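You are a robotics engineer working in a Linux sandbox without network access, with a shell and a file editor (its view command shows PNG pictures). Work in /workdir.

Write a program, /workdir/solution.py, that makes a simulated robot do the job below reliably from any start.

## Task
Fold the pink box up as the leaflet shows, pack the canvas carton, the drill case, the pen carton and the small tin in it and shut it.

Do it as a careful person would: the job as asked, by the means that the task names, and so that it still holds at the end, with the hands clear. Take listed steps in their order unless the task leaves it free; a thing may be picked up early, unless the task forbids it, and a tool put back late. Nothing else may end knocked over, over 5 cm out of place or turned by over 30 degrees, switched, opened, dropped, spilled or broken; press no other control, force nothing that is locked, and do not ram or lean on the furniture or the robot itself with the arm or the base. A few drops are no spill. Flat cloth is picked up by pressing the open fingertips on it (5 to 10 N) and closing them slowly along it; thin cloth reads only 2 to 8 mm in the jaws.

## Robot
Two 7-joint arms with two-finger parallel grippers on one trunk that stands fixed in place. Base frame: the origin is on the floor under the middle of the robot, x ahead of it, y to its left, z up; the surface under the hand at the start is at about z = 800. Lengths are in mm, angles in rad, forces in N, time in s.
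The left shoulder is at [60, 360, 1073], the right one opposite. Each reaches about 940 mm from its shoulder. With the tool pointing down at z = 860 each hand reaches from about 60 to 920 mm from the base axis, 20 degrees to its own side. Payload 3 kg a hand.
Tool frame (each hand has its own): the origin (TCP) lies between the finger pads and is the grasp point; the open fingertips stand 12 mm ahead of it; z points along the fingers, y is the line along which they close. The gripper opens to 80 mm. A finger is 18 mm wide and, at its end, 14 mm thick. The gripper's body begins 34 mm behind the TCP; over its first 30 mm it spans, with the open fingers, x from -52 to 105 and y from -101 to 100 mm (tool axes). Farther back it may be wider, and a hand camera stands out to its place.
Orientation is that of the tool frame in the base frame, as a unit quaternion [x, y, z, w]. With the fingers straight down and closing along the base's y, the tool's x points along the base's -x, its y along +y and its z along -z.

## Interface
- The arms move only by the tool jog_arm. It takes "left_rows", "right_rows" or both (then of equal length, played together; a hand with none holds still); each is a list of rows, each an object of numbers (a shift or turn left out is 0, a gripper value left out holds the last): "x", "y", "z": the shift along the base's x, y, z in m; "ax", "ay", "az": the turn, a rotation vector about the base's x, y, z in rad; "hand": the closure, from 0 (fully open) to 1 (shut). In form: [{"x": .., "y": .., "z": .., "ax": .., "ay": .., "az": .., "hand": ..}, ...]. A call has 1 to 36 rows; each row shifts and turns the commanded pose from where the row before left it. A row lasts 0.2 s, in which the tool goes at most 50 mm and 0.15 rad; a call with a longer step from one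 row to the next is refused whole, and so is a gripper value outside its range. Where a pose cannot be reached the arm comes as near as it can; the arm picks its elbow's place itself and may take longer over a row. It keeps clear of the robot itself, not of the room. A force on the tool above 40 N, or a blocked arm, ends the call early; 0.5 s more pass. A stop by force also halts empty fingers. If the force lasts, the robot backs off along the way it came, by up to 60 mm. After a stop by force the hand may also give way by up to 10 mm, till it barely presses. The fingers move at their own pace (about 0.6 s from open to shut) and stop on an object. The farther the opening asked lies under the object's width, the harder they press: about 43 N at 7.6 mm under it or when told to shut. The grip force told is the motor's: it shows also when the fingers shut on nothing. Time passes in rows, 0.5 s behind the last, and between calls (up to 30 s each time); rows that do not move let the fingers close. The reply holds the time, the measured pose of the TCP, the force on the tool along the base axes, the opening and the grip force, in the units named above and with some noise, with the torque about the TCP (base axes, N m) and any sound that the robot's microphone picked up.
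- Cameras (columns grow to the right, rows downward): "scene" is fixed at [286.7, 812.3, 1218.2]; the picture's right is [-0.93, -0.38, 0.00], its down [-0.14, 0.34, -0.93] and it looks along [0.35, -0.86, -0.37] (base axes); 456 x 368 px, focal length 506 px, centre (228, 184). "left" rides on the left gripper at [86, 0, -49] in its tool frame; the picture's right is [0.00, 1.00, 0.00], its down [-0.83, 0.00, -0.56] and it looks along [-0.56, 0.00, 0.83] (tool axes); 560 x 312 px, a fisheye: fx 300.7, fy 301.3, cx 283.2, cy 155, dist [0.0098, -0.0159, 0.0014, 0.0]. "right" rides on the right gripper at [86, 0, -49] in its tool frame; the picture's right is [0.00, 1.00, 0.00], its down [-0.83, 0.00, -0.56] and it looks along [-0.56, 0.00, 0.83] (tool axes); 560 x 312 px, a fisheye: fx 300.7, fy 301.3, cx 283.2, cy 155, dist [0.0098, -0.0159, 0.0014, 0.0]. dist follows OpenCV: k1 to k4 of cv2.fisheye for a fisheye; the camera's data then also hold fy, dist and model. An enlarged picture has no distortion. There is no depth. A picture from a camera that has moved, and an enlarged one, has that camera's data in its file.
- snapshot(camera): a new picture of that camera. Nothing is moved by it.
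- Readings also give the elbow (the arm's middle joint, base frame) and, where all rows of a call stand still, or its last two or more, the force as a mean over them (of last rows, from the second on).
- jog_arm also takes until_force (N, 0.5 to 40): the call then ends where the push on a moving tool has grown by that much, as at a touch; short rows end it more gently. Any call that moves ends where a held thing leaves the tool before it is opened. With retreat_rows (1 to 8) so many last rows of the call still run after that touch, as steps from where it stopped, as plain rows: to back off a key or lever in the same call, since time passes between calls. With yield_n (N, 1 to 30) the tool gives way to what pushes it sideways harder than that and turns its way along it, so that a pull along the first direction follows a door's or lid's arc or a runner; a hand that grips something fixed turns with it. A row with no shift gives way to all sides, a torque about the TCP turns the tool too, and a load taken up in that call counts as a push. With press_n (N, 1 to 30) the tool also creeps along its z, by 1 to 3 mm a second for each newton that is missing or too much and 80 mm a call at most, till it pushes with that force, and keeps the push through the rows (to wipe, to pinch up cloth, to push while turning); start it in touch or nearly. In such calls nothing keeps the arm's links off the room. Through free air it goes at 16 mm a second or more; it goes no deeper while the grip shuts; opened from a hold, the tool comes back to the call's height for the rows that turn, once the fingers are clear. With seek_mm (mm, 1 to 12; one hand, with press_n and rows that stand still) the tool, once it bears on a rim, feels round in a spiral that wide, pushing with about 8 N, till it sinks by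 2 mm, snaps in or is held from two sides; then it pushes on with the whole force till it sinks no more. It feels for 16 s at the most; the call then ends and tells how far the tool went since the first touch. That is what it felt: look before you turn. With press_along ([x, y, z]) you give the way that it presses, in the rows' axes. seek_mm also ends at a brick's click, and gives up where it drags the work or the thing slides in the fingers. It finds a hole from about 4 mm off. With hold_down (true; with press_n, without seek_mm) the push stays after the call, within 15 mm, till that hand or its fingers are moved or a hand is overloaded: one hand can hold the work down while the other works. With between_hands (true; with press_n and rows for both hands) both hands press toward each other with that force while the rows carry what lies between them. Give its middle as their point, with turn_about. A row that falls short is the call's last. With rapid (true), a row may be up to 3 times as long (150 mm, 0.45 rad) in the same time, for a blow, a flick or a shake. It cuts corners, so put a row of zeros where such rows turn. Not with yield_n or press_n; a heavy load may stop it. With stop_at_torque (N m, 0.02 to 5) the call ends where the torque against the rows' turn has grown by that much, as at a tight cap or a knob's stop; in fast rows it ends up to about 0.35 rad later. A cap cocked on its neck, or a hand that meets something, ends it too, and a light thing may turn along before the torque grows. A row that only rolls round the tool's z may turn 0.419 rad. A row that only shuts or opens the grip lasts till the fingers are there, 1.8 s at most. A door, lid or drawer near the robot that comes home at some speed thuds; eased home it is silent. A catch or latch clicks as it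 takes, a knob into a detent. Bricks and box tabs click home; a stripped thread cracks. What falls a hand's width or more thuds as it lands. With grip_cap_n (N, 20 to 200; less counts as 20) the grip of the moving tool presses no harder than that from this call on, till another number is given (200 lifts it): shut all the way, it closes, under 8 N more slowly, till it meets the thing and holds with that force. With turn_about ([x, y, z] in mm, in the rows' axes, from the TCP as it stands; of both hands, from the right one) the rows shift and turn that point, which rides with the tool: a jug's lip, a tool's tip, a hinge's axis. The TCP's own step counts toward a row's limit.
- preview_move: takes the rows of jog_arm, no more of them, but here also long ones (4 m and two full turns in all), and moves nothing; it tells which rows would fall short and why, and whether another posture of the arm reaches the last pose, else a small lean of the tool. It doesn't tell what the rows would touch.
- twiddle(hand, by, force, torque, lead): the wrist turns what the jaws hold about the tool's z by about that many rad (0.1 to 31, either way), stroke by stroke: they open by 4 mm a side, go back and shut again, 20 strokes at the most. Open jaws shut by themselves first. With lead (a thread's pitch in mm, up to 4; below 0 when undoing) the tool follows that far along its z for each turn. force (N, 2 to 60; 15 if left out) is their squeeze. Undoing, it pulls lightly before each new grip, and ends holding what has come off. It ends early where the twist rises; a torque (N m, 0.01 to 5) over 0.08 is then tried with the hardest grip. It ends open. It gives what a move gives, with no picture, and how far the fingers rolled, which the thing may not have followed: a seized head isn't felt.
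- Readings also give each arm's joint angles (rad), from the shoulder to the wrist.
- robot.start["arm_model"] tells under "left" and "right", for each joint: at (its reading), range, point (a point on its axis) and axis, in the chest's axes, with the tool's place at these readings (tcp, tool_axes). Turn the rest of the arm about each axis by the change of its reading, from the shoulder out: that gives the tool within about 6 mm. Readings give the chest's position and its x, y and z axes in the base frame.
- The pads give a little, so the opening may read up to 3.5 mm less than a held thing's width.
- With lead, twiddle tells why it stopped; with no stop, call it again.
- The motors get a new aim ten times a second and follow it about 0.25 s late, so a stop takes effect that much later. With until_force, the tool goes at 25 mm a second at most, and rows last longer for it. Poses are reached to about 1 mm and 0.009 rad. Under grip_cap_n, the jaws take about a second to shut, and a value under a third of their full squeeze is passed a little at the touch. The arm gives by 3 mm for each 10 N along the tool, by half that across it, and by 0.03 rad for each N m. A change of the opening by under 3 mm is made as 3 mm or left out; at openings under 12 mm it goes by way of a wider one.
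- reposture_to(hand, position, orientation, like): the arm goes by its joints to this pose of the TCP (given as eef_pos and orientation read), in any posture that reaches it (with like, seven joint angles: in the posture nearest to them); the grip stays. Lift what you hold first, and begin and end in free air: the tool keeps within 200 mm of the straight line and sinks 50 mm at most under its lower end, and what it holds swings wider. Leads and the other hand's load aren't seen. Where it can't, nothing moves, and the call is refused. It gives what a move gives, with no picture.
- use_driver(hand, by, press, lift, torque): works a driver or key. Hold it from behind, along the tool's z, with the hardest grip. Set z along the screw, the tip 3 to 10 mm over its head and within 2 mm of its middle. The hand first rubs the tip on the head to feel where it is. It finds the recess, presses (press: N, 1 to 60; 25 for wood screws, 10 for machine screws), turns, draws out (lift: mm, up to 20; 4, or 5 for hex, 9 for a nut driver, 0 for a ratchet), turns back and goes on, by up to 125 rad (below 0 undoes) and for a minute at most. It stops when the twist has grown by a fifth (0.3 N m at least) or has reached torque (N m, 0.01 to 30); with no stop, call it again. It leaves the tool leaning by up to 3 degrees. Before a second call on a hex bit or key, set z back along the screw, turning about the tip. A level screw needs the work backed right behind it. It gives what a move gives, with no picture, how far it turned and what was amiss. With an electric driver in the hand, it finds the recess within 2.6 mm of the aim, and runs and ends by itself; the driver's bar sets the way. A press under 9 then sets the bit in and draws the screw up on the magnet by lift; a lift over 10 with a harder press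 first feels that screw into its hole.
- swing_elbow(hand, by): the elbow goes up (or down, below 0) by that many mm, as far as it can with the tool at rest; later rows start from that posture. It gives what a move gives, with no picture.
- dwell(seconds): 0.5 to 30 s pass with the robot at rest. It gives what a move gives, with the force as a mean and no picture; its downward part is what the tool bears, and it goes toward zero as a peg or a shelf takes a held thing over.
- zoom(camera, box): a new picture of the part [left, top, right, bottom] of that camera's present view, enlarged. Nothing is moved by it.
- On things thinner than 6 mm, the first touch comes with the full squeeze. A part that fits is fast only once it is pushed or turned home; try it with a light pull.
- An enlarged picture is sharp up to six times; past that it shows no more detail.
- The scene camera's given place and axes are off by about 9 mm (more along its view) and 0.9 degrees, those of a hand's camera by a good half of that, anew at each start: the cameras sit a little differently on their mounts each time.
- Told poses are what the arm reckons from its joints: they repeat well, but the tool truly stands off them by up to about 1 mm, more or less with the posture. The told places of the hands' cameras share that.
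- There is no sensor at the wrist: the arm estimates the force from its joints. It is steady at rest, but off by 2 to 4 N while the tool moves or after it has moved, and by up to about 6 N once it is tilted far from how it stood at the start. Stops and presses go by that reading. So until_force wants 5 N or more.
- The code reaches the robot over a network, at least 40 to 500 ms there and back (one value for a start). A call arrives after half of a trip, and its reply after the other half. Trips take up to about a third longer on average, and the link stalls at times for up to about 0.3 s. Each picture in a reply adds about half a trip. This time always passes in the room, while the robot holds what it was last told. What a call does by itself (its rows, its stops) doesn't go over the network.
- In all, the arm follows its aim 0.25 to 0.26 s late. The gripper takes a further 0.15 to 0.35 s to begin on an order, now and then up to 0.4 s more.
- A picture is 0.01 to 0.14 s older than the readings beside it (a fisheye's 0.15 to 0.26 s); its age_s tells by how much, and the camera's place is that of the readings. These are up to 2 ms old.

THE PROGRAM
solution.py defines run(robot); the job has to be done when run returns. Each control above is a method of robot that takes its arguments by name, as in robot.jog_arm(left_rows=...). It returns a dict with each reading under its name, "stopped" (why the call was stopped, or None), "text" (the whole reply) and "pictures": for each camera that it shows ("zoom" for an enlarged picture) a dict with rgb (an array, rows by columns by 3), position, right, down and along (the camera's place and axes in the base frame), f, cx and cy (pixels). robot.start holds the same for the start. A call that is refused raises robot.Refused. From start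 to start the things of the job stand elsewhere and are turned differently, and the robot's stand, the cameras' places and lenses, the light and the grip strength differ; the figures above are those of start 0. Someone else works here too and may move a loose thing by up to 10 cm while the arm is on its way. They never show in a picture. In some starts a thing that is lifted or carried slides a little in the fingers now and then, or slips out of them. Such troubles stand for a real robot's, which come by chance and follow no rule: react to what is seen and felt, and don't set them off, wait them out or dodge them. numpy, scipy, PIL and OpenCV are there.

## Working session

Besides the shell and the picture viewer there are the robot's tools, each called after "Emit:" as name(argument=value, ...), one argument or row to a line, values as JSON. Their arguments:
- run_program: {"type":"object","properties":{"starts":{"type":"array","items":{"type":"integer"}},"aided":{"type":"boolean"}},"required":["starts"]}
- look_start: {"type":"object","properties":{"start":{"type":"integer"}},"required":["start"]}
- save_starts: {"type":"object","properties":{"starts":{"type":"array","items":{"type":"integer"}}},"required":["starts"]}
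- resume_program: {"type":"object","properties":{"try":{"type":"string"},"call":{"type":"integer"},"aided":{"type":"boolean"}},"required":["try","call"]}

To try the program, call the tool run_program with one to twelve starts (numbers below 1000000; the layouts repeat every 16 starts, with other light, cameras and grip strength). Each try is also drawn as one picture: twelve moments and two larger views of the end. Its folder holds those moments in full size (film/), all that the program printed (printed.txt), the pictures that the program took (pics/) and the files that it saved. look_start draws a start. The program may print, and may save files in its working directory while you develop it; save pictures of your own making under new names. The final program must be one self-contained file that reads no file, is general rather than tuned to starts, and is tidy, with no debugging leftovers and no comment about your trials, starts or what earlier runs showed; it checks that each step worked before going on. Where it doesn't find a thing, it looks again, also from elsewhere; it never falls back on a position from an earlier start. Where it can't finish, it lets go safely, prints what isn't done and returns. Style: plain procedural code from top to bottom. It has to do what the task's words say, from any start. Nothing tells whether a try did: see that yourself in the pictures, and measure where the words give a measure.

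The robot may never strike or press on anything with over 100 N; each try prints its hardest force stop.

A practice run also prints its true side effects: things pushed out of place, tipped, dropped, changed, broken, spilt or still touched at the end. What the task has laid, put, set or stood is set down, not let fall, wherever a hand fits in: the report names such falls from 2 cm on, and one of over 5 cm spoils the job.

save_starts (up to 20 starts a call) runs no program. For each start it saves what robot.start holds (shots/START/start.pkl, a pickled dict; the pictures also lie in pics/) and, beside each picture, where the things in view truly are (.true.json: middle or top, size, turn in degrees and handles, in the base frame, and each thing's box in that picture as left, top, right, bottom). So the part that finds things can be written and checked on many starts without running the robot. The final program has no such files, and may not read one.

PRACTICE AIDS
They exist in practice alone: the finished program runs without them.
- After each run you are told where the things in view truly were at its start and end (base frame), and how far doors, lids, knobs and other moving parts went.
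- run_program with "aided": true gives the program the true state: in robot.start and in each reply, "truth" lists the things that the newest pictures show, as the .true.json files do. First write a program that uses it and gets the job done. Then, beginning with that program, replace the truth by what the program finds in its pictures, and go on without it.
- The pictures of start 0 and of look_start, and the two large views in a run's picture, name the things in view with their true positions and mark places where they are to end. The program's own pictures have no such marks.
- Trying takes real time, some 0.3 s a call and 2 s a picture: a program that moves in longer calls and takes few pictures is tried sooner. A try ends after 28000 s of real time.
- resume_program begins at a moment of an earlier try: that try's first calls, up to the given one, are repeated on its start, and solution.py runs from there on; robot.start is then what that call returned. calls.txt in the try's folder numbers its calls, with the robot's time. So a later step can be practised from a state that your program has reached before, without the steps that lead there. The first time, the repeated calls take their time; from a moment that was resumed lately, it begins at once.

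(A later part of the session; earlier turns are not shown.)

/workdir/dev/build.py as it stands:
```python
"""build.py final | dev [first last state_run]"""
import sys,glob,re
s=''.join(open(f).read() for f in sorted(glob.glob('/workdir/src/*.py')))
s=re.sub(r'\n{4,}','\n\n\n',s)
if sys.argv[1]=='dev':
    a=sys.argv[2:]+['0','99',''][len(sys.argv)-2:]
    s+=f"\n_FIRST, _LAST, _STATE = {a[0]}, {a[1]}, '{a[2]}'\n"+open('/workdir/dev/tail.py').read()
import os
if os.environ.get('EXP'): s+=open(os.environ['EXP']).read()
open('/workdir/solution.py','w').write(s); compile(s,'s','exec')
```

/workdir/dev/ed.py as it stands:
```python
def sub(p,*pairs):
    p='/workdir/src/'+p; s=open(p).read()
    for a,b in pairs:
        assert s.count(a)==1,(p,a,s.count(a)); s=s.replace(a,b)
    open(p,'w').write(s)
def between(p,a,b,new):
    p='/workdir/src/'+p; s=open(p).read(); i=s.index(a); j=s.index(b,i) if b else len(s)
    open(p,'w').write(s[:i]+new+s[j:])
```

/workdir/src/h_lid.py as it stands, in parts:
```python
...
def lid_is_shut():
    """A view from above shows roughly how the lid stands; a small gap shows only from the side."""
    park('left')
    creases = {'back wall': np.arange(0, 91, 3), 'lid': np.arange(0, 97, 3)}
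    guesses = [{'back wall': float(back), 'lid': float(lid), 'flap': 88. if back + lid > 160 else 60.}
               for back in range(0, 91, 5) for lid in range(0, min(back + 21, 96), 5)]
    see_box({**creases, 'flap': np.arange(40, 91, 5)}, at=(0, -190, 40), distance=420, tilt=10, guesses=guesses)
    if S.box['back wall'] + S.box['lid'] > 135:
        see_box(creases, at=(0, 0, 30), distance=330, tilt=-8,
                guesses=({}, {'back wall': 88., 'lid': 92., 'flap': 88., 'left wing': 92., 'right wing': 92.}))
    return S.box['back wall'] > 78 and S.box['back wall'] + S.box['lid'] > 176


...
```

View /workdir/v/a.png

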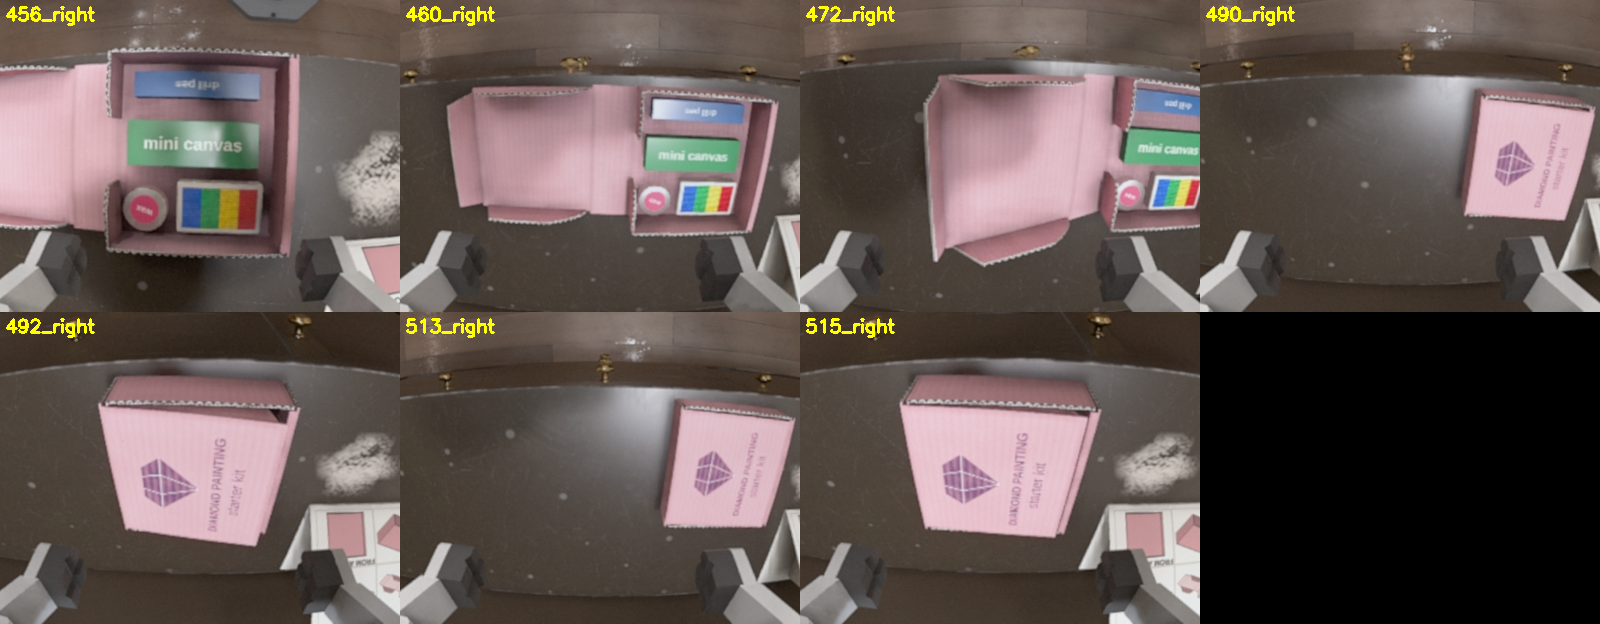

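```bash
cd /workdir && python - <<'E'
import sys; sys.path.insert(0,'dev')
from ed import sub
sub('h_lid.py',("S.box['lid'] > 176","S.box['lid'] > 177.5"))
E
python dev/build.py final; awk 'length>120' solution.py; grep -n "truth\|_log\|open(\|pickle" solution.py; rm -rf dev/src_final6; cp -r src dev/src_final6; cp solution.py dev/solution_final6.py; sed -i 's/p\[-4\]/p[-5]/' dev/sheet.py; tail -5 solution.py
```

```text
        except Exception as trouble:
            print(f'Stopped: {trouble}.  Not done: ' + '; '.join(what for what, _ in STEPS[i:]) + '.')
            let_go()
            return
    print('The box is folded, packed and shut.')
```

Emit:
run_program(
  starts=[133,134,135,136,137,138],
)

```text
start 133: the program ran to its end; ended at 832 s after 467 calls; force stops 1, the hardest at 40 N; side effects: none; picture: runs/089_start133/film.png
truly, at the start (base frame, mm): pink box middle [632.0, -310.0, 801.0], turned 151.0 degrees; canvas carton middle [592.0, 259.0, 810.0], turned -65.0 degrees; pink box inside top [631.0, -311.0, 803.0], turned 151.0 degrees; drill case middle [601.0, 8.0, 810.0], turned -174.0 degrees; pen carton middle [510.0, -56.0, 809.0], turned -81.0 degrees; small tin middle [564.0, 127.0, 809.0], turned -22.0 degrees; pink box right back ear middle [474.0, -352.0, 801.0], turned to 0.0 degrees (shut 90.0, open 0.0); pink box right side middle [528.0, -253.0, 801.0], turned to 0.0 degrees (shut 90.0, open 0.0); pink box back wall middle [577.0, -409.0, 801.0], turned to -0.0 degrees (shut 90.0, open 0.0); pink box right lid wing middle [429.0, -455.0, 801.0], turned to 0.0 degrees (shut 90.0, open 0.0); pink box right front ear middle [582.0, -155.0, 801.0], turned to -0.0 degrees (shut 90.0, open 0.0);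 leaflet middle [794.0, 145.0, 933.0], turned -89.0 degrees; pink box lid middle [525.0, -504.0, 801.0], turned to -0.0 degrees (shut 90.0, open 0.0); pink box front wall middle [686.0, -211.0, 801.0], turned to -0.0 degrees (shut 90.0, open 0.0); pink box wall top middle [701.0, -184.0, 801.0], turned to -0.0 degrees (shut 90.0, open 0.0); pink box left back ear middle [681.0, -465.0, 801.0], turned to 0.0 degrees (shut 90.0, open 0.0)
truly, at the end (base frame, mm): canvas carton middle [575.0, -290.0, 813.0], turned -91.0 degrees; pink box right back ear middle [519.0, -365.0, 828.0], turned to 89.5 degrees (shut 90.0, open 0.0); pink box back wall middle [582.0, -370.0, 828.0], turned to 87.7 degrees (shut 90.0, open 0.0); pink box right lid wing middle [496.0, -285.0, 833.0], turned to 89.0 degrees (shut 90.0, open 0.0); pink box lid middle [583.0, -290.0, 854.0], turned to 92.6 degrees (shut 90.0, open 0.0); pink box right side middle [492.0, -281.0, 828.0], turned to 89.3 degrees (shut 90.0, open 0.0); pink box left back ear middle [644.0, -367.0, 828.0], turned to 89.6 degrees (shut 90.0, open 0.0); pink box left lid wing middle [670.0, -288.0, 833.0], turned to 91.5 degrees (shut 90.0, open 0.0); pink box wall top middle [585.0, -199.0, 854.0], turned to 90.9 degrees (shut 90.0, open 0.0); pink box left side middle [675.0, -284.0, 828.0], turned to 89.3 degrees (shut 90.0, open 0.0); pink box lid flap middle [585.0, -207.0, 831.0], turned to 87.2 degrees (shut 90.0, open 0.0); pink box inner wall middle [585.0, -203.0, 828.0], turned to 88.3 degrees (shut 90.0, open 0.0); pink box front wall middle [585.0, -196.0, 828.0], turned to 89.5 degrees (shut 90.0, open 0.0)
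truly, parts that move: pink box right back ear turns from 90 (shut) to 0 (open) degrees: 0 at the start, 0 to 172 on the way, 89.5 at the end; pink box right side turns from 90 (shut) to 0 (open) degrees: 0 at the start, 0 to 128.8 on the way, 89.3 at the end; pink box back wall turns from 90 (shut) to 0 (open) degrees: -0 at the start, -2 to 90.5 on the way, 87.7 at the end; pink box right lid wing turns from 90 (shut) to 0 (open) degrees: 0 at the start, 0 to 172 on the way, 89 at the end; pink box right front ear turns from 90 (shut) to 0 (open) degrees: -0 at the start, -0 to 171.9 on the way, 89.6 at the end; pink box lid turns from 90 (shut) to 0 (open) degrees: -0 at the start, -1.9 to 92.6 on the way, 92.6 at the end; pink box front wall turns from 90 (shut) to 0 (open) degrees: -0 at the start, -0.4 to 90.6 on the way, 89.5 at the end; pink box wall top turns from 90 (shut) to 0 (open) degrees: -0 at the start, -0.3 to 97.4 on the way, 90.9 at the end
drag the blank: stopped in row 2 (right hand): the force on the tool passed its limit at 40 N (the readings are from after the stop); the commanded pose is now the measured one
pack the canvas carton: stopped in row 12 (right hand): the held thing left the tool; the commanded pose is now the measured one
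The box is folded, packed and shut.

start 134: the program ran to its end; ended at 712 s after 402 calls; force stops 0; side effects: none; picture: runs/089_start134/film.png
truly, at the start (base frame, mm): pink box middle [691.0, -343.0, 801.0], turned -169.0 degrees; canvas carton middle [623.0, 249.0, 810.0], turned 102.0 degrees; pink box inside top [691.0, -345.0, 803.0], turned -169.0 degrees; drill case middle [591.0, -86.0, 810.0], turned -158.0 degrees; pen carton middle [511.0, 146.0, 809.0], turned -94.0 degrees; small tin middle [607.0, 16.0, 809.0], turned -122.0 degrees; leaflet middle [794.0, 147.0, 933.0], turned -90.0 degrees; pink box right side middle [575.0, -365.0, 801.0], turned to 0.0 degrees (shut 90.0, open 0.0); pink box right front ear middle [554.0, -255.0, 801.0], turned to -0.0 degrees (shut 90.0, open 0.0); pink box right back ear middle [596.0, -476.0, 801.0], turned to 0.0 degrees (shut 90.0, open 0.0); pink box front wall middle [670.0, -232.0, 801.0], turned to -0.0 degrees (shut 90.0, open 0.0); pink box wall top middle [664.0, -203.0, 801.0], turned to -0.0 degrees (shut 90.0, open 0.0); pink box inner wall middle [658.0, -174.0, 801.0], turned to -0.0 degrees (shut 90.0, open 0.0); pink box back wall middle [712.0, -455.0, 801.0], turned to -0.0 degrees (shut 90.0, open 0.0); pink box right lid wing middle [627.0, -584.0, 801.0], turned to 0.0 degrees (shut 90.0, open 0.0); pink box left side middle [807.0, -321.0, 801.0], turned to 0.0 degrees (shut 90.0, open 0.0)
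truly, at the end (base frame, mm): pink box middle [586.0, -287.0, 801.0], turned 179.0 degrees; canvas carton middle [576.0, -293.0, 813.0], turned 90.0 degrees; pink box inside top [586.0, -289.0, 803.0], turned 179.0 degrees; drill case middle [637.0, -264.0, 813.0], turned -90.0 degrees; pen carton middle [520.0, -290.0, 812.0], turned -91.0 degrees; small tin middle [644.0, -342.0, 812.0], turned -63.0 degrees; pink box right back ear middle [522.0, -370.0, 828.0], turned to 89.5 degrees (shut 90.0, open 0.0); pink box back wall middle [585.0, -375.0, 828.0], turned to 87.6 degrees (shut 90.0, open 0.0); pink box right lid wing middle [500.0, -289.0, 834.0], turned to 91.9 degrees (shut 90.0, open 0.0); pink box lid middle [586.0, -294.0, 855.0], turned to 92.3 degrees (shut 90.0, open 0.0); pink box right side middle [494.0, -286.0, 828.0], turned to 89.7 degrees (shut 90.0, open 0.0); pink box left back ear middle [647.0, -372.0, 828.0], turned to 89.4 degrees (shut 90.0, open 0.0); pink box left lid wing middle [672.0, -292.0, 834.0], turned to 91.7 degrees (shut 90.0, open 0.0); pink box wall top middle [588.0, -204.0, 854.0], turned to 91.0 degrees (shut 90.0, open 0.0); pink box left side middle [678.0, -289.0, 828.0], turned to 89.3 degrees (shut 90.0, open 0.0); pink box right front ear middle [525.0, -203.0, 828.0], turned to 89.6 degrees (shut 90.0, open 0.0)
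truly, parts that move: pink box right side turns from 90 (shut) to 0 (open) degrees: 0 at the start, 0 to 128.3 on the way, 89.7 at the end; pink box right front ear turns from 90 (shut) to 0 (open) degrees: -0 at the start, -0 to 171.8 on the way, 89.6 at the end; pink box right back ear turns from 90 (shut) to 0 (open) degrees: 0 at the start, 0 to 172 on the way, 89.5 at the end; pink box front wall turns from 90 (shut) to 0 (open) degrees: -0 at the start, -0.3 to 90.5 on the way, 89.5 at the end; pink box wall top turns from 90 (shut) to 0 (open) degrees: -0 at the start, -0.2 to 98 on the way, 91 at the end; pink box inner wall turns from 90 (shut) to 0 (open) degrees: -0 at the start, -0.1 to 107.3 on the way, 88.2 at the end; pink box back wall turns from 90 (shut) to 0 (open) degrees: -0 at the start, -1.5 to 90.5 on the way, 87.6 at the end; pink box right lid wing turns from 90 (shut) to 0 (open) degrees: 0 at the start, 0 to 172 on the way, 91.9 at the end
The box is folded, packed and shut.

start 135: the program ran to its end; ended at 752 s after 394 calls; force stops 0; side effects: none; picture: runs/089_start135/film.png
truly, at the start (base frame, mm): pink box middle [677.0, -290.0, 801.0], turned -165.0 degrees; canvas carton middle [631.0, 155.0, 810.0], turned 85.0 degrees; pink box inside top [678.0, -292.0, 803.0], turned -165.0 degrees; drill case middle [538.0, 24.0, 810.0], turned 75.0 degrees; pen carton middle [552.0, 236.0, 809.0], turned 96.0 degrees; small tin middle [651.0, 6.0, 809.0], turned 42.0 degrees; leaflet middle [800.0, 185.0, 933.0], turned -90.0 degrees; pink box right front ear middle [534.0, -212.0, 801.0], turned to -0.0 degrees (shut 90.0, open 0.0); pink box right side middle [563.0, -320.0, 801.0], turned to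 0.0 degrees (shut 90.0, open 0.0); pink box front wall middle [648.0, -181.0, 801.0], turned to -0.0 degrees (shut 90.0, open 0.0); pink box wall top middle [641.0, -152.0, 801.0], turned to -0.0 degrees (shut 90.0, open 0.0); pink box inner wall middle [633.0, -123.0, 801.0], turned to -0.0 degrees (shut 90.0, open 0.0); pink box right back ear middle [592.0, -429.0, 801.0], turned to 0.0 degrees (shut 90.0, open 0.0); pink box back wall middle [706.0, -400.0, 801.0], turned to -0.0 degrees (shut 90.0, open 0.0); pink box left front ear middle [762.0, -151.0, 801.0], turned to -0.0 degrees (shut 90.0, open 0.0); pink box left side middle [792.0, -260.0, 801.0], turned to 0.0 degrees (shut 90.0, open 0.0)
truly, at the end (base frame, mm): pink box middle [583.0, -267.0, 801.0], turned 179.0 degrees; canvas carton middle [575.0, -275.0, 813.0], turned 89.0 degrees; pink box inside top [583.0, -268.0, 803.0], turned 179.0 degrees; drill case middle [639.0, -244.0, 813.0], turned 89.0 degrees; pen carton middle [517.0, -271.0, 812.0], turned 89.0 degrees; small tin middle [641.0, -318.0, 812.0], turned 134.0 degrees; pink box right back ear middle [520.0, -349.0, 828.0], turned to 89.5 degrees (shut 90.0, open 0.0); pink box back wall middle [582.0, -354.0, 828.0], turned to 87.6 degrees (shut 90.0, open 0.0); pink box right lid wing middle [497.0, -269.0, 835.0], turned to 91.8 degrees (shut 90.0, open 0.0); pink box lid middle [583.0, -274.0, 856.0], turned to 91.7 degrees (shut 90.0, open 0.0); pink box right side middle [492.0, -266.0, 828.0], turned to 89.9 degrees (shut 90.0, open 0.0); pink box left back ear middle [645.0, -351.0, 828.0], turned to 89.4 degrees (shut 90.0, open 0.0); pink box left lid wing middle [670.0, -271.0, 835.0], turned to 91.8 degrees (shut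 90.0, open 0.0); pink box left side middle [675.0, -268.0, 828.0], turned to 89.3 degrees (shut 90.0, open 0.0); pink box wall top middle [584.0, -183.0, 854.0], turned to 91.2 degrees (shut 90.0, open 0.0); pink box right front ear middle [522.0, -183.0, 828.0], turned to 89.6 degrees (shut 90.0, open 0.0)
truly, parts that move: pink box right front ear turns from 90 (shut) to 0 (open) degrees: -0 at the start, -0 to 171.9 on the way, 89.6 at the end; pink box right side turns from 90 (shut) to 0 (open) degrees: 0 at the start, 0 to 128.6 on the way, 89.9 at the end; pink box front wall turns from 90 (shut) to 0 (open) degrees: -0 at the start, -0.3 to 90.6 on the way, 89.5 at the end; pink box wall top turns from 90 (shut) to 0 (open) degrees: -0 at the start, -0.5 to 99.1 on the way, 91.2 at the end; pink box inner wall turns from 90 (shut) to 0 (open) degrees: -0 at the start, -0.4 to 111.5 on the way, 88 at the end; pink box right back ear turns from 90 (shut) to 0 (open) degrees: 0 at the start, 0 to 171.5 on the way, 89.5 at the end; pink box back wall turns from 90 (shut) to 0 (open) degrees: -0 at the start, -1.2 to 90.5 on the way, 87.6 at the end; pink box left front ear turns from 90 (shut) to 0 (open) degrees: -0 at the start, -0 to 171.5 on the way, 89.6 at the end
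The box is folded, packed and shut.

start 136: the program ran to its end; ended at 749 s after 449 calls; force stops 0; side effects: none; picture: runs/089_start136/film.png
truly, at the start (base frame, mm): pink box middle [688.0, -333.0, 801.0], turned 147.0 degrees; canvas carton middle [631.0, 258.0, 810.0], turned 152.0 degrees; pink box inside top [687.0, -334.0, 803.0], turned 147.0 degrees; drill case middle [645.0, -43.0, 810.0], turned 134.0 degrees; pen carton middle [576.0, 110.0, 809.0], turned -86.0 degrees; small tin middle [651.0, 65.0, 809.0], turned -171.0 degrees; pink box right side middle [589.0, -268.0, 801.0], turned to 0.0 degrees (shut 90.0, open 0.0); pink box right back ear middle [527.0, -362.0, 801.0], turned to 0.0 degrees (shut 90.0, open 0.0); pink box right front ear middle [651.0, -174.0, 801.0], turned to -0.0 degrees (shut 90.0, open 0.0); leaflet middle [831.0, 106.0, 933.0], turned -85.0 degrees; pink box back wall middle [626.0, -428.0, 801.0], turned to -0.0 degrees (shut 90.0, open 0.0); pink box front wall middle [750.0, -238.0, 801.0], turned to -0.0 degrees (shut 90.0, open 0.0); pink box right lid wing middle [475.0, -462.0, 801.0], turned to 0.0 degrees (shut 90.0, open 0.0); pink box wall top middle [766.0, -213.0, 801.0], turned to -0.0 degrees (shut 90.0, open 0.0); pink box inner wall middle [782.0, -188.0, 801.0], turned to -0.0 degrees (shut 90.0, open 0.0); pink box lid middle [567.0, -518.0, 801.0], turned to -0.0 degrees (shut 90.0, open 0.0)
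truly, at the end (base frame, mm): pink box middle [634.0, -269.0, 801.0], turned 180.0 degrees; canvas carton middle [626.0, -274.0, 813.0], turned -91.0 degrees; pen carton middle [568.0, -272.0, 812.0], turned -90.0 degrees; small tin middle [692.0, -320.0, 812.0], turned -115.0 degrees; pink box right back ear middle [571.0, -352.0, 828.0], turned to 89.5 degrees (shut 90.0, open 0.0); pink box back wall middle [634.0, -356.0, 828.0], turned to 87.5 degrees (shut 90.0, open 0.0); pink box right lid wing middle [548.0, -272.0, 835.0], turned to 91.8 degrees (shut 90.0, open 0.0); pink box right side middle [542.0, -268.0, 828.0], turned to 89.6 degrees (shut 90.0, open 0.0); pink box lid middle [634.0, -276.0, 856.0], turned to 91.4 degrees (shut 90.0, open 0.0); pink box left back ear middle [696.0, -352.0, 828.0], turned to 89.4 degrees (shut 90.0, open 0.0); pink box left lid wing middle [720.0, -272.0, 835.0], turned to 91.5 degrees (shut 90.0, open 0.0); pink box wall top middle [634.0, -185.0, 854.0], turned to 91.4 degrees (shut 90.0, open 0.0); pink box lid flap middle [634.0, -193.0, 836.0], turned to 88.2 degrees (shut 90.0, open 0.0); pink box left side middle [726.0, -269.0, 828.0], turned to 89.3 degrees (shut 90.0, open 0.0); pink box inner wall middle [634.0, -189.0, 828.0], turned to 87.8 degrees (shut 90.0, open 0.0)
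truly, parts that move: pink box right side turns from 90 (shut) to 0 (open) degrees: 0 at the start, 0 to 127.7 on the way, 89.6 at the end; pink box right back ear turns from 90 (shut) to 0 (open) degrees: 0 at the start, 0 to 171.7 on the way, 89.5 at the end; pink box right front ear turns from 90 (shut) to 0 (open) degrees: -0 at the start, -0 to 171.6 on the way, 89.6 at the end; pink box back wall turns from 90 (shut) to 0 (open) degrees: -0 at the start, -1.9 to 90.5 on the way, 87.5 at the end; pink box front wall turns from 90 (shut) to 0 (open) degrees: -0 at the start, -0.4 to 90.5 on the way, 89.5 at the end; pink box right lid wing turns from 90 (shut) to 0 (open) degrees: 0 at the start, 0 to 172 on the way, 91.8 at the end; pink box wall top turns from 90 (shut) to 0 (open) degrees: -0 at the start, -0.1 to 99.1 on the way, 91.4 at the end; pink box inner wall turns from 90 (shut) to 0 (open) degrees: -0 at the start, -0 to 109.5 on the way, 87.8 at the end
The box is folded, packed and shut.

start 137: the program ran to its end; ended at 938 s after 541 calls; force stops 0; side effects: none; picture: runs/089_start137/film.png
truly, at the start (base frame, mm): pink box middle [748.0, -290.0, 801.0], turned 164.0 degrees; canvas carton middle [675.0, 334.0, 810.0], turned 64.0 degrees; pink box inside top [748.0, -292.0, 803.0], turned 164.0 degrees; drill case middle [607.0, 35.0, 810.0], turned -55.0 degrees; pen carton middle [671.0, 164.0, 809.0], turned -59.0 degrees; small tin middle [649.0, -76.0, 809.0], turned 2.0 degrees; pink box right side middle [635.0, -257.0, 801.0], turned to 0.0 degrees (shut 90.0, open 0.0); pink box right back ear middle [604.0, -365.0, 801.0], turned to 0.0 degrees (shut 90.0, open 0.0); pink box right front ear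 middle [666.0, -149.0, 801.0], turned to -0.0 degrees (shut 90.0, open 0.0); pink box right lid wing middle [582.0, -476.0, 801.0], turned to 0.0 degrees (shut 90.0, open 0.0); pink box back wall middle [717.0, -399.0, 801.0], turned to -0.0 degrees (shut 90.0, open 0.0); pink box front wall middle [780.0, -181.0, 801.0], turned to -0.0 degrees (shut 90.0, open 0.0); leaflet middle [844.0, 140.0, 933.0], turned -90.0 degrees; pink box wall top middle [788.0, -153.0, 801.0], turned to -0.0 degrees (shut 90.0, open 0.0); pink box inner wall middle [796.0, -124.0, 801.0], turned to -0.0 degrees (shut 90.0, open 0.0); pink box lid middle [687.0, -503.0, 801.0], turned to 0.0 degrees (shut 90.0, open 0.0)
truly, at the end (base frame, mm): canvas carton middle [623.0, -276.0, 813.0], turned -90.0 degrees; pink box back wall middle [631.0, -355.0, 828.0], turned to 87.6 degrees (shut 90.0, open 0.0); pink box right lid wing middle [546.0, -270.0, 834.0], turned to 91.2 degrees (shut 90.0, open 0.0); pink box right side middle [541.0, -266.0, 828.0], turned to 89.6 degrees (shut 90.0, open 0.0); pink box lid middle [632.0, -274.0, 855.0], turned to 92.1 degrees (shut 90.0, open 0.0); pink box wall top middle [634.0, -184.0, 854.0], turned to 91.4 degrees (shut 90.0, open 0.0); pink box left side middle [724.0, -269.0, 828.0], turned to 89.3 degrees (shut 90.0, open 0.0); pink box inner wall middle [634.0, -188.0, 828.0], turned to 87.8 degrees (shut 90.0, open 0.0)
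truly, parts that move: pink box right side turns from 90 (shut) to 0 (open) degrees: 0 at the start, 0 to 128.9 on the way, 89.6 at the end; pink box right back ear turns from 90 (shut) to 0 (open) degrees: 0 at the start, 0 to 172 on the way, 89.5 at the end; pink box right front ear turns from 90 (shut) to 0 (open) degrees: -0 at the start, -0 to 171.9 on the way, 89.6 at the end; pink box right lid wing turns from 90 (shut) to 0 (open) degrees: 0 at the start, 0 to 172 on the way, 91.2 at the end; pink box back wall turns from 90 (shut) to 0 (open) degrees: -0 at the start, -1.2 to 90.5 on the way, 87.6 at the end; pink box front wall turns from 90 (shut) to 0 (open) degrees: -0 at the start, -0.5 to 90.5 on the way, 89.5 at the end; pink box wall top turns from 90 (shut) to 0 (open) degrees: -0 at the start, -0.5 to 98.9 on the way, 91.4 at the end; pink box inner wall turns from 90 (shut) to 0 (open) degrees: -0 at the start, -0.3 to 110.7 on the way, 87.8 at the end
pack the drill case: the fingers have missed the drill case
pack the drill case: stopped in row 10 (right hand): the held thing left the tool; the commanded pose is now the measured one
pack the drill case: stopped in row 8 (right hand): the held thing left the tool; the commanded pose is now the measured one
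pack the canvas carton: stopped in row 1 (right hand): the held thing left the tool; the commanded pose is now the measured one
The box is folded, packed and shut.

start 138: the program ran to its end; ended at 720 s after 410 calls; force stops 0; side effects: none; picture: runs/089_start138/film.png
truly, at the start (base frame, mm): pink box middle [669.0, -291.0, 801.0], turned 174.0 degrees; canvas carton middle [578.0, 303.0, 810.0], turned -166.0 degrees; pink box inside top [669.0, -293.0, 803.0], turned 174.0 degrees; drill case middle [604.0, -19.0, 810.0], turned 5.0 degrees; pen carton middle [578.0, 126.0, 809.0], turned -68.0 degrees; small tin middle [508.0, -63.0, 809.0], turned -57.0 degrees; pink box right side middle [551.0, -280.0, 801.0], turned to 0.0 degrees (shut 90.0, open 0.0); pink box right back ear middle [540.0, -392.0, 801.0], turned to 0.0 degrees (shut 90.0, open 0.0); pink box back wall middle [658.0, -404.0, 801.0], turned to -0.0 degrees (shut 90.0, open 0.0); leaflet middle [776.0, 133.0, 933.0], turned -89.0 degrees; pink box right front ear middle [562.0, -168.0, 801.0], turned to -0.0 degrees (shut 90.0, open 0.0); pink box front wall middle [680.0, -178.0, 801.0], turned to -0.0 degrees (shut 90.0, open 0.0); pink box wall top middle [683.0, -149.0, 801.0], turned to -0.0 degrees (shut 90.0, open 0.0); pink box left side middle [786.0, -302.0, 801.0], turned to 0.0 degrees (shut 90.0, open 0.0); pink box right lid wing middle [540.0, -504.0, 801.0], turned to 0.0 degrees (shut 90.0, open 0.0); pink box lid middle [647.0, -511.0, 801.0], turned to 0.0 degrees (shut 90.0, open 0.0)
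truly, at the end (base frame, mm): canvas carton middle [569.0, -270.0, 813.0], turned -91.0 degrees; pink box back wall middle [578.0, -354.0, 828.0], turned to 87.6 degrees (shut 90.0, open 0.0); pink box right lid wing middle [492.0, -268.0, 834.0], turned to 91.0 degrees (shut 90.0, open 0.0); pink box lid middle [579.0, -273.0, 855.0], turned to 92.1 degrees (shut 90.0, open 0.0); pink box right side middle [487.0, -264.0, 828.0], turned to 90.0 degrees (shut 90.0, open 0.0); pink box left side middle [671.0, -267.0, 828.0], turned to 89.3 degrees (shut 90.0, open 0.0); pink box wall top middle [580.0, -182.0, 854.0], turned to 90.9 degrees (shut 90.0, open 0.0); pink box inner wall middle [580.0, -186.0, 828.0], turned to 88.3 degrees (shut 90.0, open 0.0); pink box front wall middle [580.0, -179.0, 828.0], turned to 89.5 degrees (shut 90.0, open 0.0)
truly, parts that move: pink box right side turns from 90 (shut) to 0 (open) degrees: 0 at the start, 0 to 129.5 on the way, 90 at the end; pink box right back ear turns from 90 (shut) to 0 (open) degrees: 0 at the start, 0 to 171.8 on the way, 89.5 at the end; pink box back wall turns from 90 (shut) to 0 (open) degrees: -0 at the start, -1.9 to 90.5 on the way, 87.6 at the end; pink box right front ear turns from 90 (shut) to 0 (open) degrees: -0 at the start, -0 to 171.1 on the way, 89.6 at the end; pink box front wall turns from 90 (shut) to 0 (open) degrees: -0 at the start, -0.3 to 90.5 on the way, 89.5 at the end; pink box wall top turns from 90 (shut) to 0 (open) degrees: -0 at the start, -0 to 99 on the way, 90.9 at the end; pink box left side turns from 90 (shut) to 0 (open) degrees: 0 at the start, 0 to 129.3 on the way, 89.3 at the end; pink box right lid wing turns from 90 (shut) to 0 (open) degrees: 0 at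 the start, 0 to 172 on the way, 91 at the end
pack the canvas carton: the fingers have missed the canvas carton
The box is folded, packed and shut.
```

```bash
cd /workdir && python dev/sheet.py 089; sed -n 1,150p src/f_fold.py; head -50 runs/089_start133/calls.txt | tr '\n' ';'; ls runs/089_start133/pics | grep png | head -16 | tr '\n' ' '
```

```text
# ---------------------------------------------------------------- first look round

def find_blank():
    """Search the table for the flat blank."""
    flat = {name: 0. for name in PANELS if name != 'floor'}
    for x, y in ((420, -380), (520, -250), (520, -520), (380, -100)):
        travel('right', np.array([x, y, 1130.]), DOWN, 80)
        pic = take_picture('right')
        state, score = search(pic, pink(pic)[1], box_faces, dict(flat, x=x + 250., y=float(y)), (260, 300),
                              np.arange(-180, 180, 4), 3, 5)
        if score > 0.6:
            S.box = fit([(pic, pink(pic)[0])], box_faces, state, dict(x=20, y=20, yaw=5), (10, 6, 4))[0]
            return pic
    raise RuntimeError('the pink box is not to be seen')


def mount_spread(hand):
    return {(hand, i): 8 if i < 3 else 0.7 for i in range(6)}


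def feel_table():
    """The table's height, from a touch on the blank's floor."""
    spot = world((30, 0, 15.3))
    approach('right', spot + 30 * UP, DOWN, 0)
    if shift('right', -50 * UP, step=5, until_force=7):
        S.table = measured('right')[0][2] - 15.5
    shift('right', 60 * UP)


def calibrate_right():
    """The blank, seen from several sides, shows how the camera sits on the hand."""
    for _ in range(3):
        S.mount['right'] = np.zeros(6)
        find_blank()
        feel_table()
        pics = [find_blank()]
        pics += [look_at('right', world((0, -70, 0)), yaw, distance, tilt)
                 for yaw, distance, tilt in ((70, 400, 10), (0, 300, 5), (-70, 400, 10))]
        S.box, share = fit([(pic, pink(pic)[0]) for pic in pics], box_faces, S.box,
                           {'x': 30, 'y': 30, 'yaw': 10, **mount_spread('right')}, (16, 10, 6, 4, 3, 3))
        if share > 0.85:
            return pics[0]
    raise RuntimeError("the right hand's pictures do not agree")


def survey():
    """Calibrate, find the table's edge, the leaflet and the four things, and choose where to work."""
    park('left')
    overview = calibrate_right()
    for x, y in ((450, -50), (420, 20), (480, -120)):
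        travel('right', np.array([x, y, 1130.]), DOWN, 80)
        pic = take_picture('right')
        score, edge, slope = find_table_edge([overview, pic], (S.box['x'], S.box['y']))
        S.leaflet = find_leaflet(pic, edge)
        if score > 0.14 and S.leaflet:
            break
    else:
        raise RuntimeError("the table's edge or the leaflet is not to be seen")
    S.edge = edge + slope * (-270 - S.box['y'])
    found = {name: find_item(pic, name, (S.edge + 110, 80), (130, 330)) for name in ITEMS}
    S.items = {name: state for name, state in found.items() if state}
    nearest = min([item_corners(name, state)[:, 1].min() for name, state in S.items.items()] + [S.leaflet[1] + 20])
    S.lane = min(-270, nearest - 165)
    S.free_y = min(nearest, S.leaflet[1])


# ---------------------------------------------------------------- laying the blank at the table's edge

def drag_blank(spot, by, twist):
    """Press the open fingertips on the blank at a spot, and drag it by a shift and a twist."""
    yaw = wrap(S.box['yaw'] + twist / 2, 180) - twist / 2
    start, axes = world((*spot, 15.3)), rz(yaw) @ DOWN
    approach('right', start + 40 * UP, axes, 80)
    move({'right': [(start + 3 * UP, axes)]})
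    pressed = start - (10 if twist else 7.5) * UP
    move({'right': [(pressed, axes)]}, step=6)
    if abs(measured('right')[0][2] - start[2]) < 2:
        move({'right': [(pressed + np.r_[by, 0], rz(twist) @ axes)]}, step=7, turn=0.08)
    shift('right', 40 * UP, step=15)


def lay_blank():
    """Turn the blank, well away from the other things, till its front part hangs over the table's edge."""
    middle, pivot = (0, -75), (-85, -113.5)
    goal = np.array([S.edge + 3, S.lane])
    turning_place = np.array([S.edge + 85, min(S.free_y - 385, S.lane - 85)])
    for _ in range(24):
        see_box()
        twist = wrap(90 - S.box['yaw'])
        miss = goal - world((0, 0, 0))[:2]
        if np.linalg.norm(miss) < 6 and abs(twist) < 2.5:
            return
        spot, now = pivot, world((*pivot, 0))[:2]
        by = (turning_place if abs(twist) > 35 else goal + (rz(90) @ (*pivot, 0))[:2]) - now
        if abs(twist) > 35 and (by[1] < -35 or abs(by[0]) > 40):
            spot, twist = middle, 0
            by[0] = np.clip(by[0], -max(40, -by[1] / 2), max(40, -by[1] / 2))
        by *= 1.1 * min(1, 90 / np.linalg.norm(by))
        try:
            drag_blank(spot, by, np.clip(1.2 * twist, -25, 25))
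        except RuntimeError as trouble:
            print(f'drag the blank: {trouble}')
            back_off('right')
    raise RuntimeError("could not lay the blank at the table's edge")


def calibrate_left():
    for _ in range(3):
        see_box()
        park('right')
        S.mount['left'] = np.zeros(6)
        pics = [look_at('left', world((130, -30, 0)), yaw, distance, tilt)
                for yaw, distance, tilt in ((-50, 360, 0), (0, 330, 10))]
        share = fit([(pic, pink(pic)[0]) for pic in pics], box_faces, S.box, mount_spread('left'),
                    (16, 10, 6, 4, 3, 3))[1]
        park('left')
        if share > 0.8:
            return
    raise RuntimeError("the left hand's pictures do not agree")


# ---------------------------------------------------------------- folding a panel that hangs over the edge

def clamp_and_fold(name, crease, length, top):
    """Take the panel by its free edge, swing it well past upright so that the crease sets, and let go."""
    hinge, outward = world((*crease, 1.5)), box_axes() @ (*PANELS[name][2], 0)
    side = np.sign(np.cross(UP, outward) @ (1, -0.3, 0))

    def on_panel(angle, radius):
        along, across = outward * cos(angle) + UP * sin(angle), UP * cos(angle) - outward * sin(angle)
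        return hinge + radius * along, np.c_[np.cross(side * across, -along), side * across, -along]

    radius = length - 0.7
    begin = S.box[name]
    if begin < 14:
        # The jaws come slanting, as the hand's body has no room for more, and wedge the edge between them.
        begin, wedge = 30, 11
        axes = on_panel(begin, 0)[1]
        bite = hinge + length * outward - 1.5 * UP + side * axes[:, 1] * wedge / 2 + 0.7 * axes[:, 2]
        approach('right', bite + 40 * outward + 90 * UP, axes, 50)
        move({'right': [(bite + 35 * outward + 10 * UP, axes), (bite, axes)]}, step=35)
        set_jaws('right', wedge + 2)
    else:
        begin = max(begin, 30)
        position, axes = on_panel(begin, radius + 40)
        approach('right', position + 60 * UP, axes, 50)
        move({'right': [(position, axes)]})
    move({'right': [on_panel(begin, radius)]}, step=10)
    set_jaws('right', 0)
1 2.2 s jog_arm;2 4.5 s jog_arm;3 4.6 s snapshot;4 8.4 s jog_arm;5 10.7 s jog_arm;6 11.7 s jog_arm;7 15.0 s jog_arm;8 15.1 s snapshot;9 18.9 s jog_arm;10 19.1 s snapshot;11 21.9 s jog_arm;12 22.0 s snapshot;13 24.8 s jog_arm;14 24.9 s snapshot;15 27.9 s jog_arm;16 28.1 s snapshot;17 31.1 s jog_arm;18 31.2 s snapshot;19 33.5 s jog_arm;20 34.5 s jog_arm;21 35.6 s jog_arm;22 39.3 s jog_arm;23 40.6 s jog_arm;24 42.9 s jog_arm;25 43.0 s snapshot;26 45.6 s jog_arm;27 46.7 s jog_arm;28 47.7 s jog_arm;29 48.6 s jog_arm;30 50.5 s jog_arm;31 52.3 s jog_arm;32 52.5 s snapshot;33 54.7 s jog_arm;34 55.8 s jog_arm;35 56.9 s jog_arm;36 60.0 s jog_arm;37 61.2 s jog_arm;38 63.5 s jog_arm;39 63.7 s snapshot;40 66.1 s jog_arm;41 67.2 s jog_arm;42 68.4 s jog_arm;43 70.3 s jog_arm;44 71.6 s jog_arm;45 73.7 s jog_arm;46 73.8 s snapshot;47 76.2 s jog_arm;48 77.3 s jog_arm;49 78.5 s jog_arm;50 80.4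 s jog_arm;000_left.png 000_right.png 000_scene.png 003_right.png 010_right.png 012_right.png 015_right.png 017_right.png 020_right.png 022_right.png 031_right.png 040_right.png 048_right.png 057_right.png 066_right.png 074_right.png 
```

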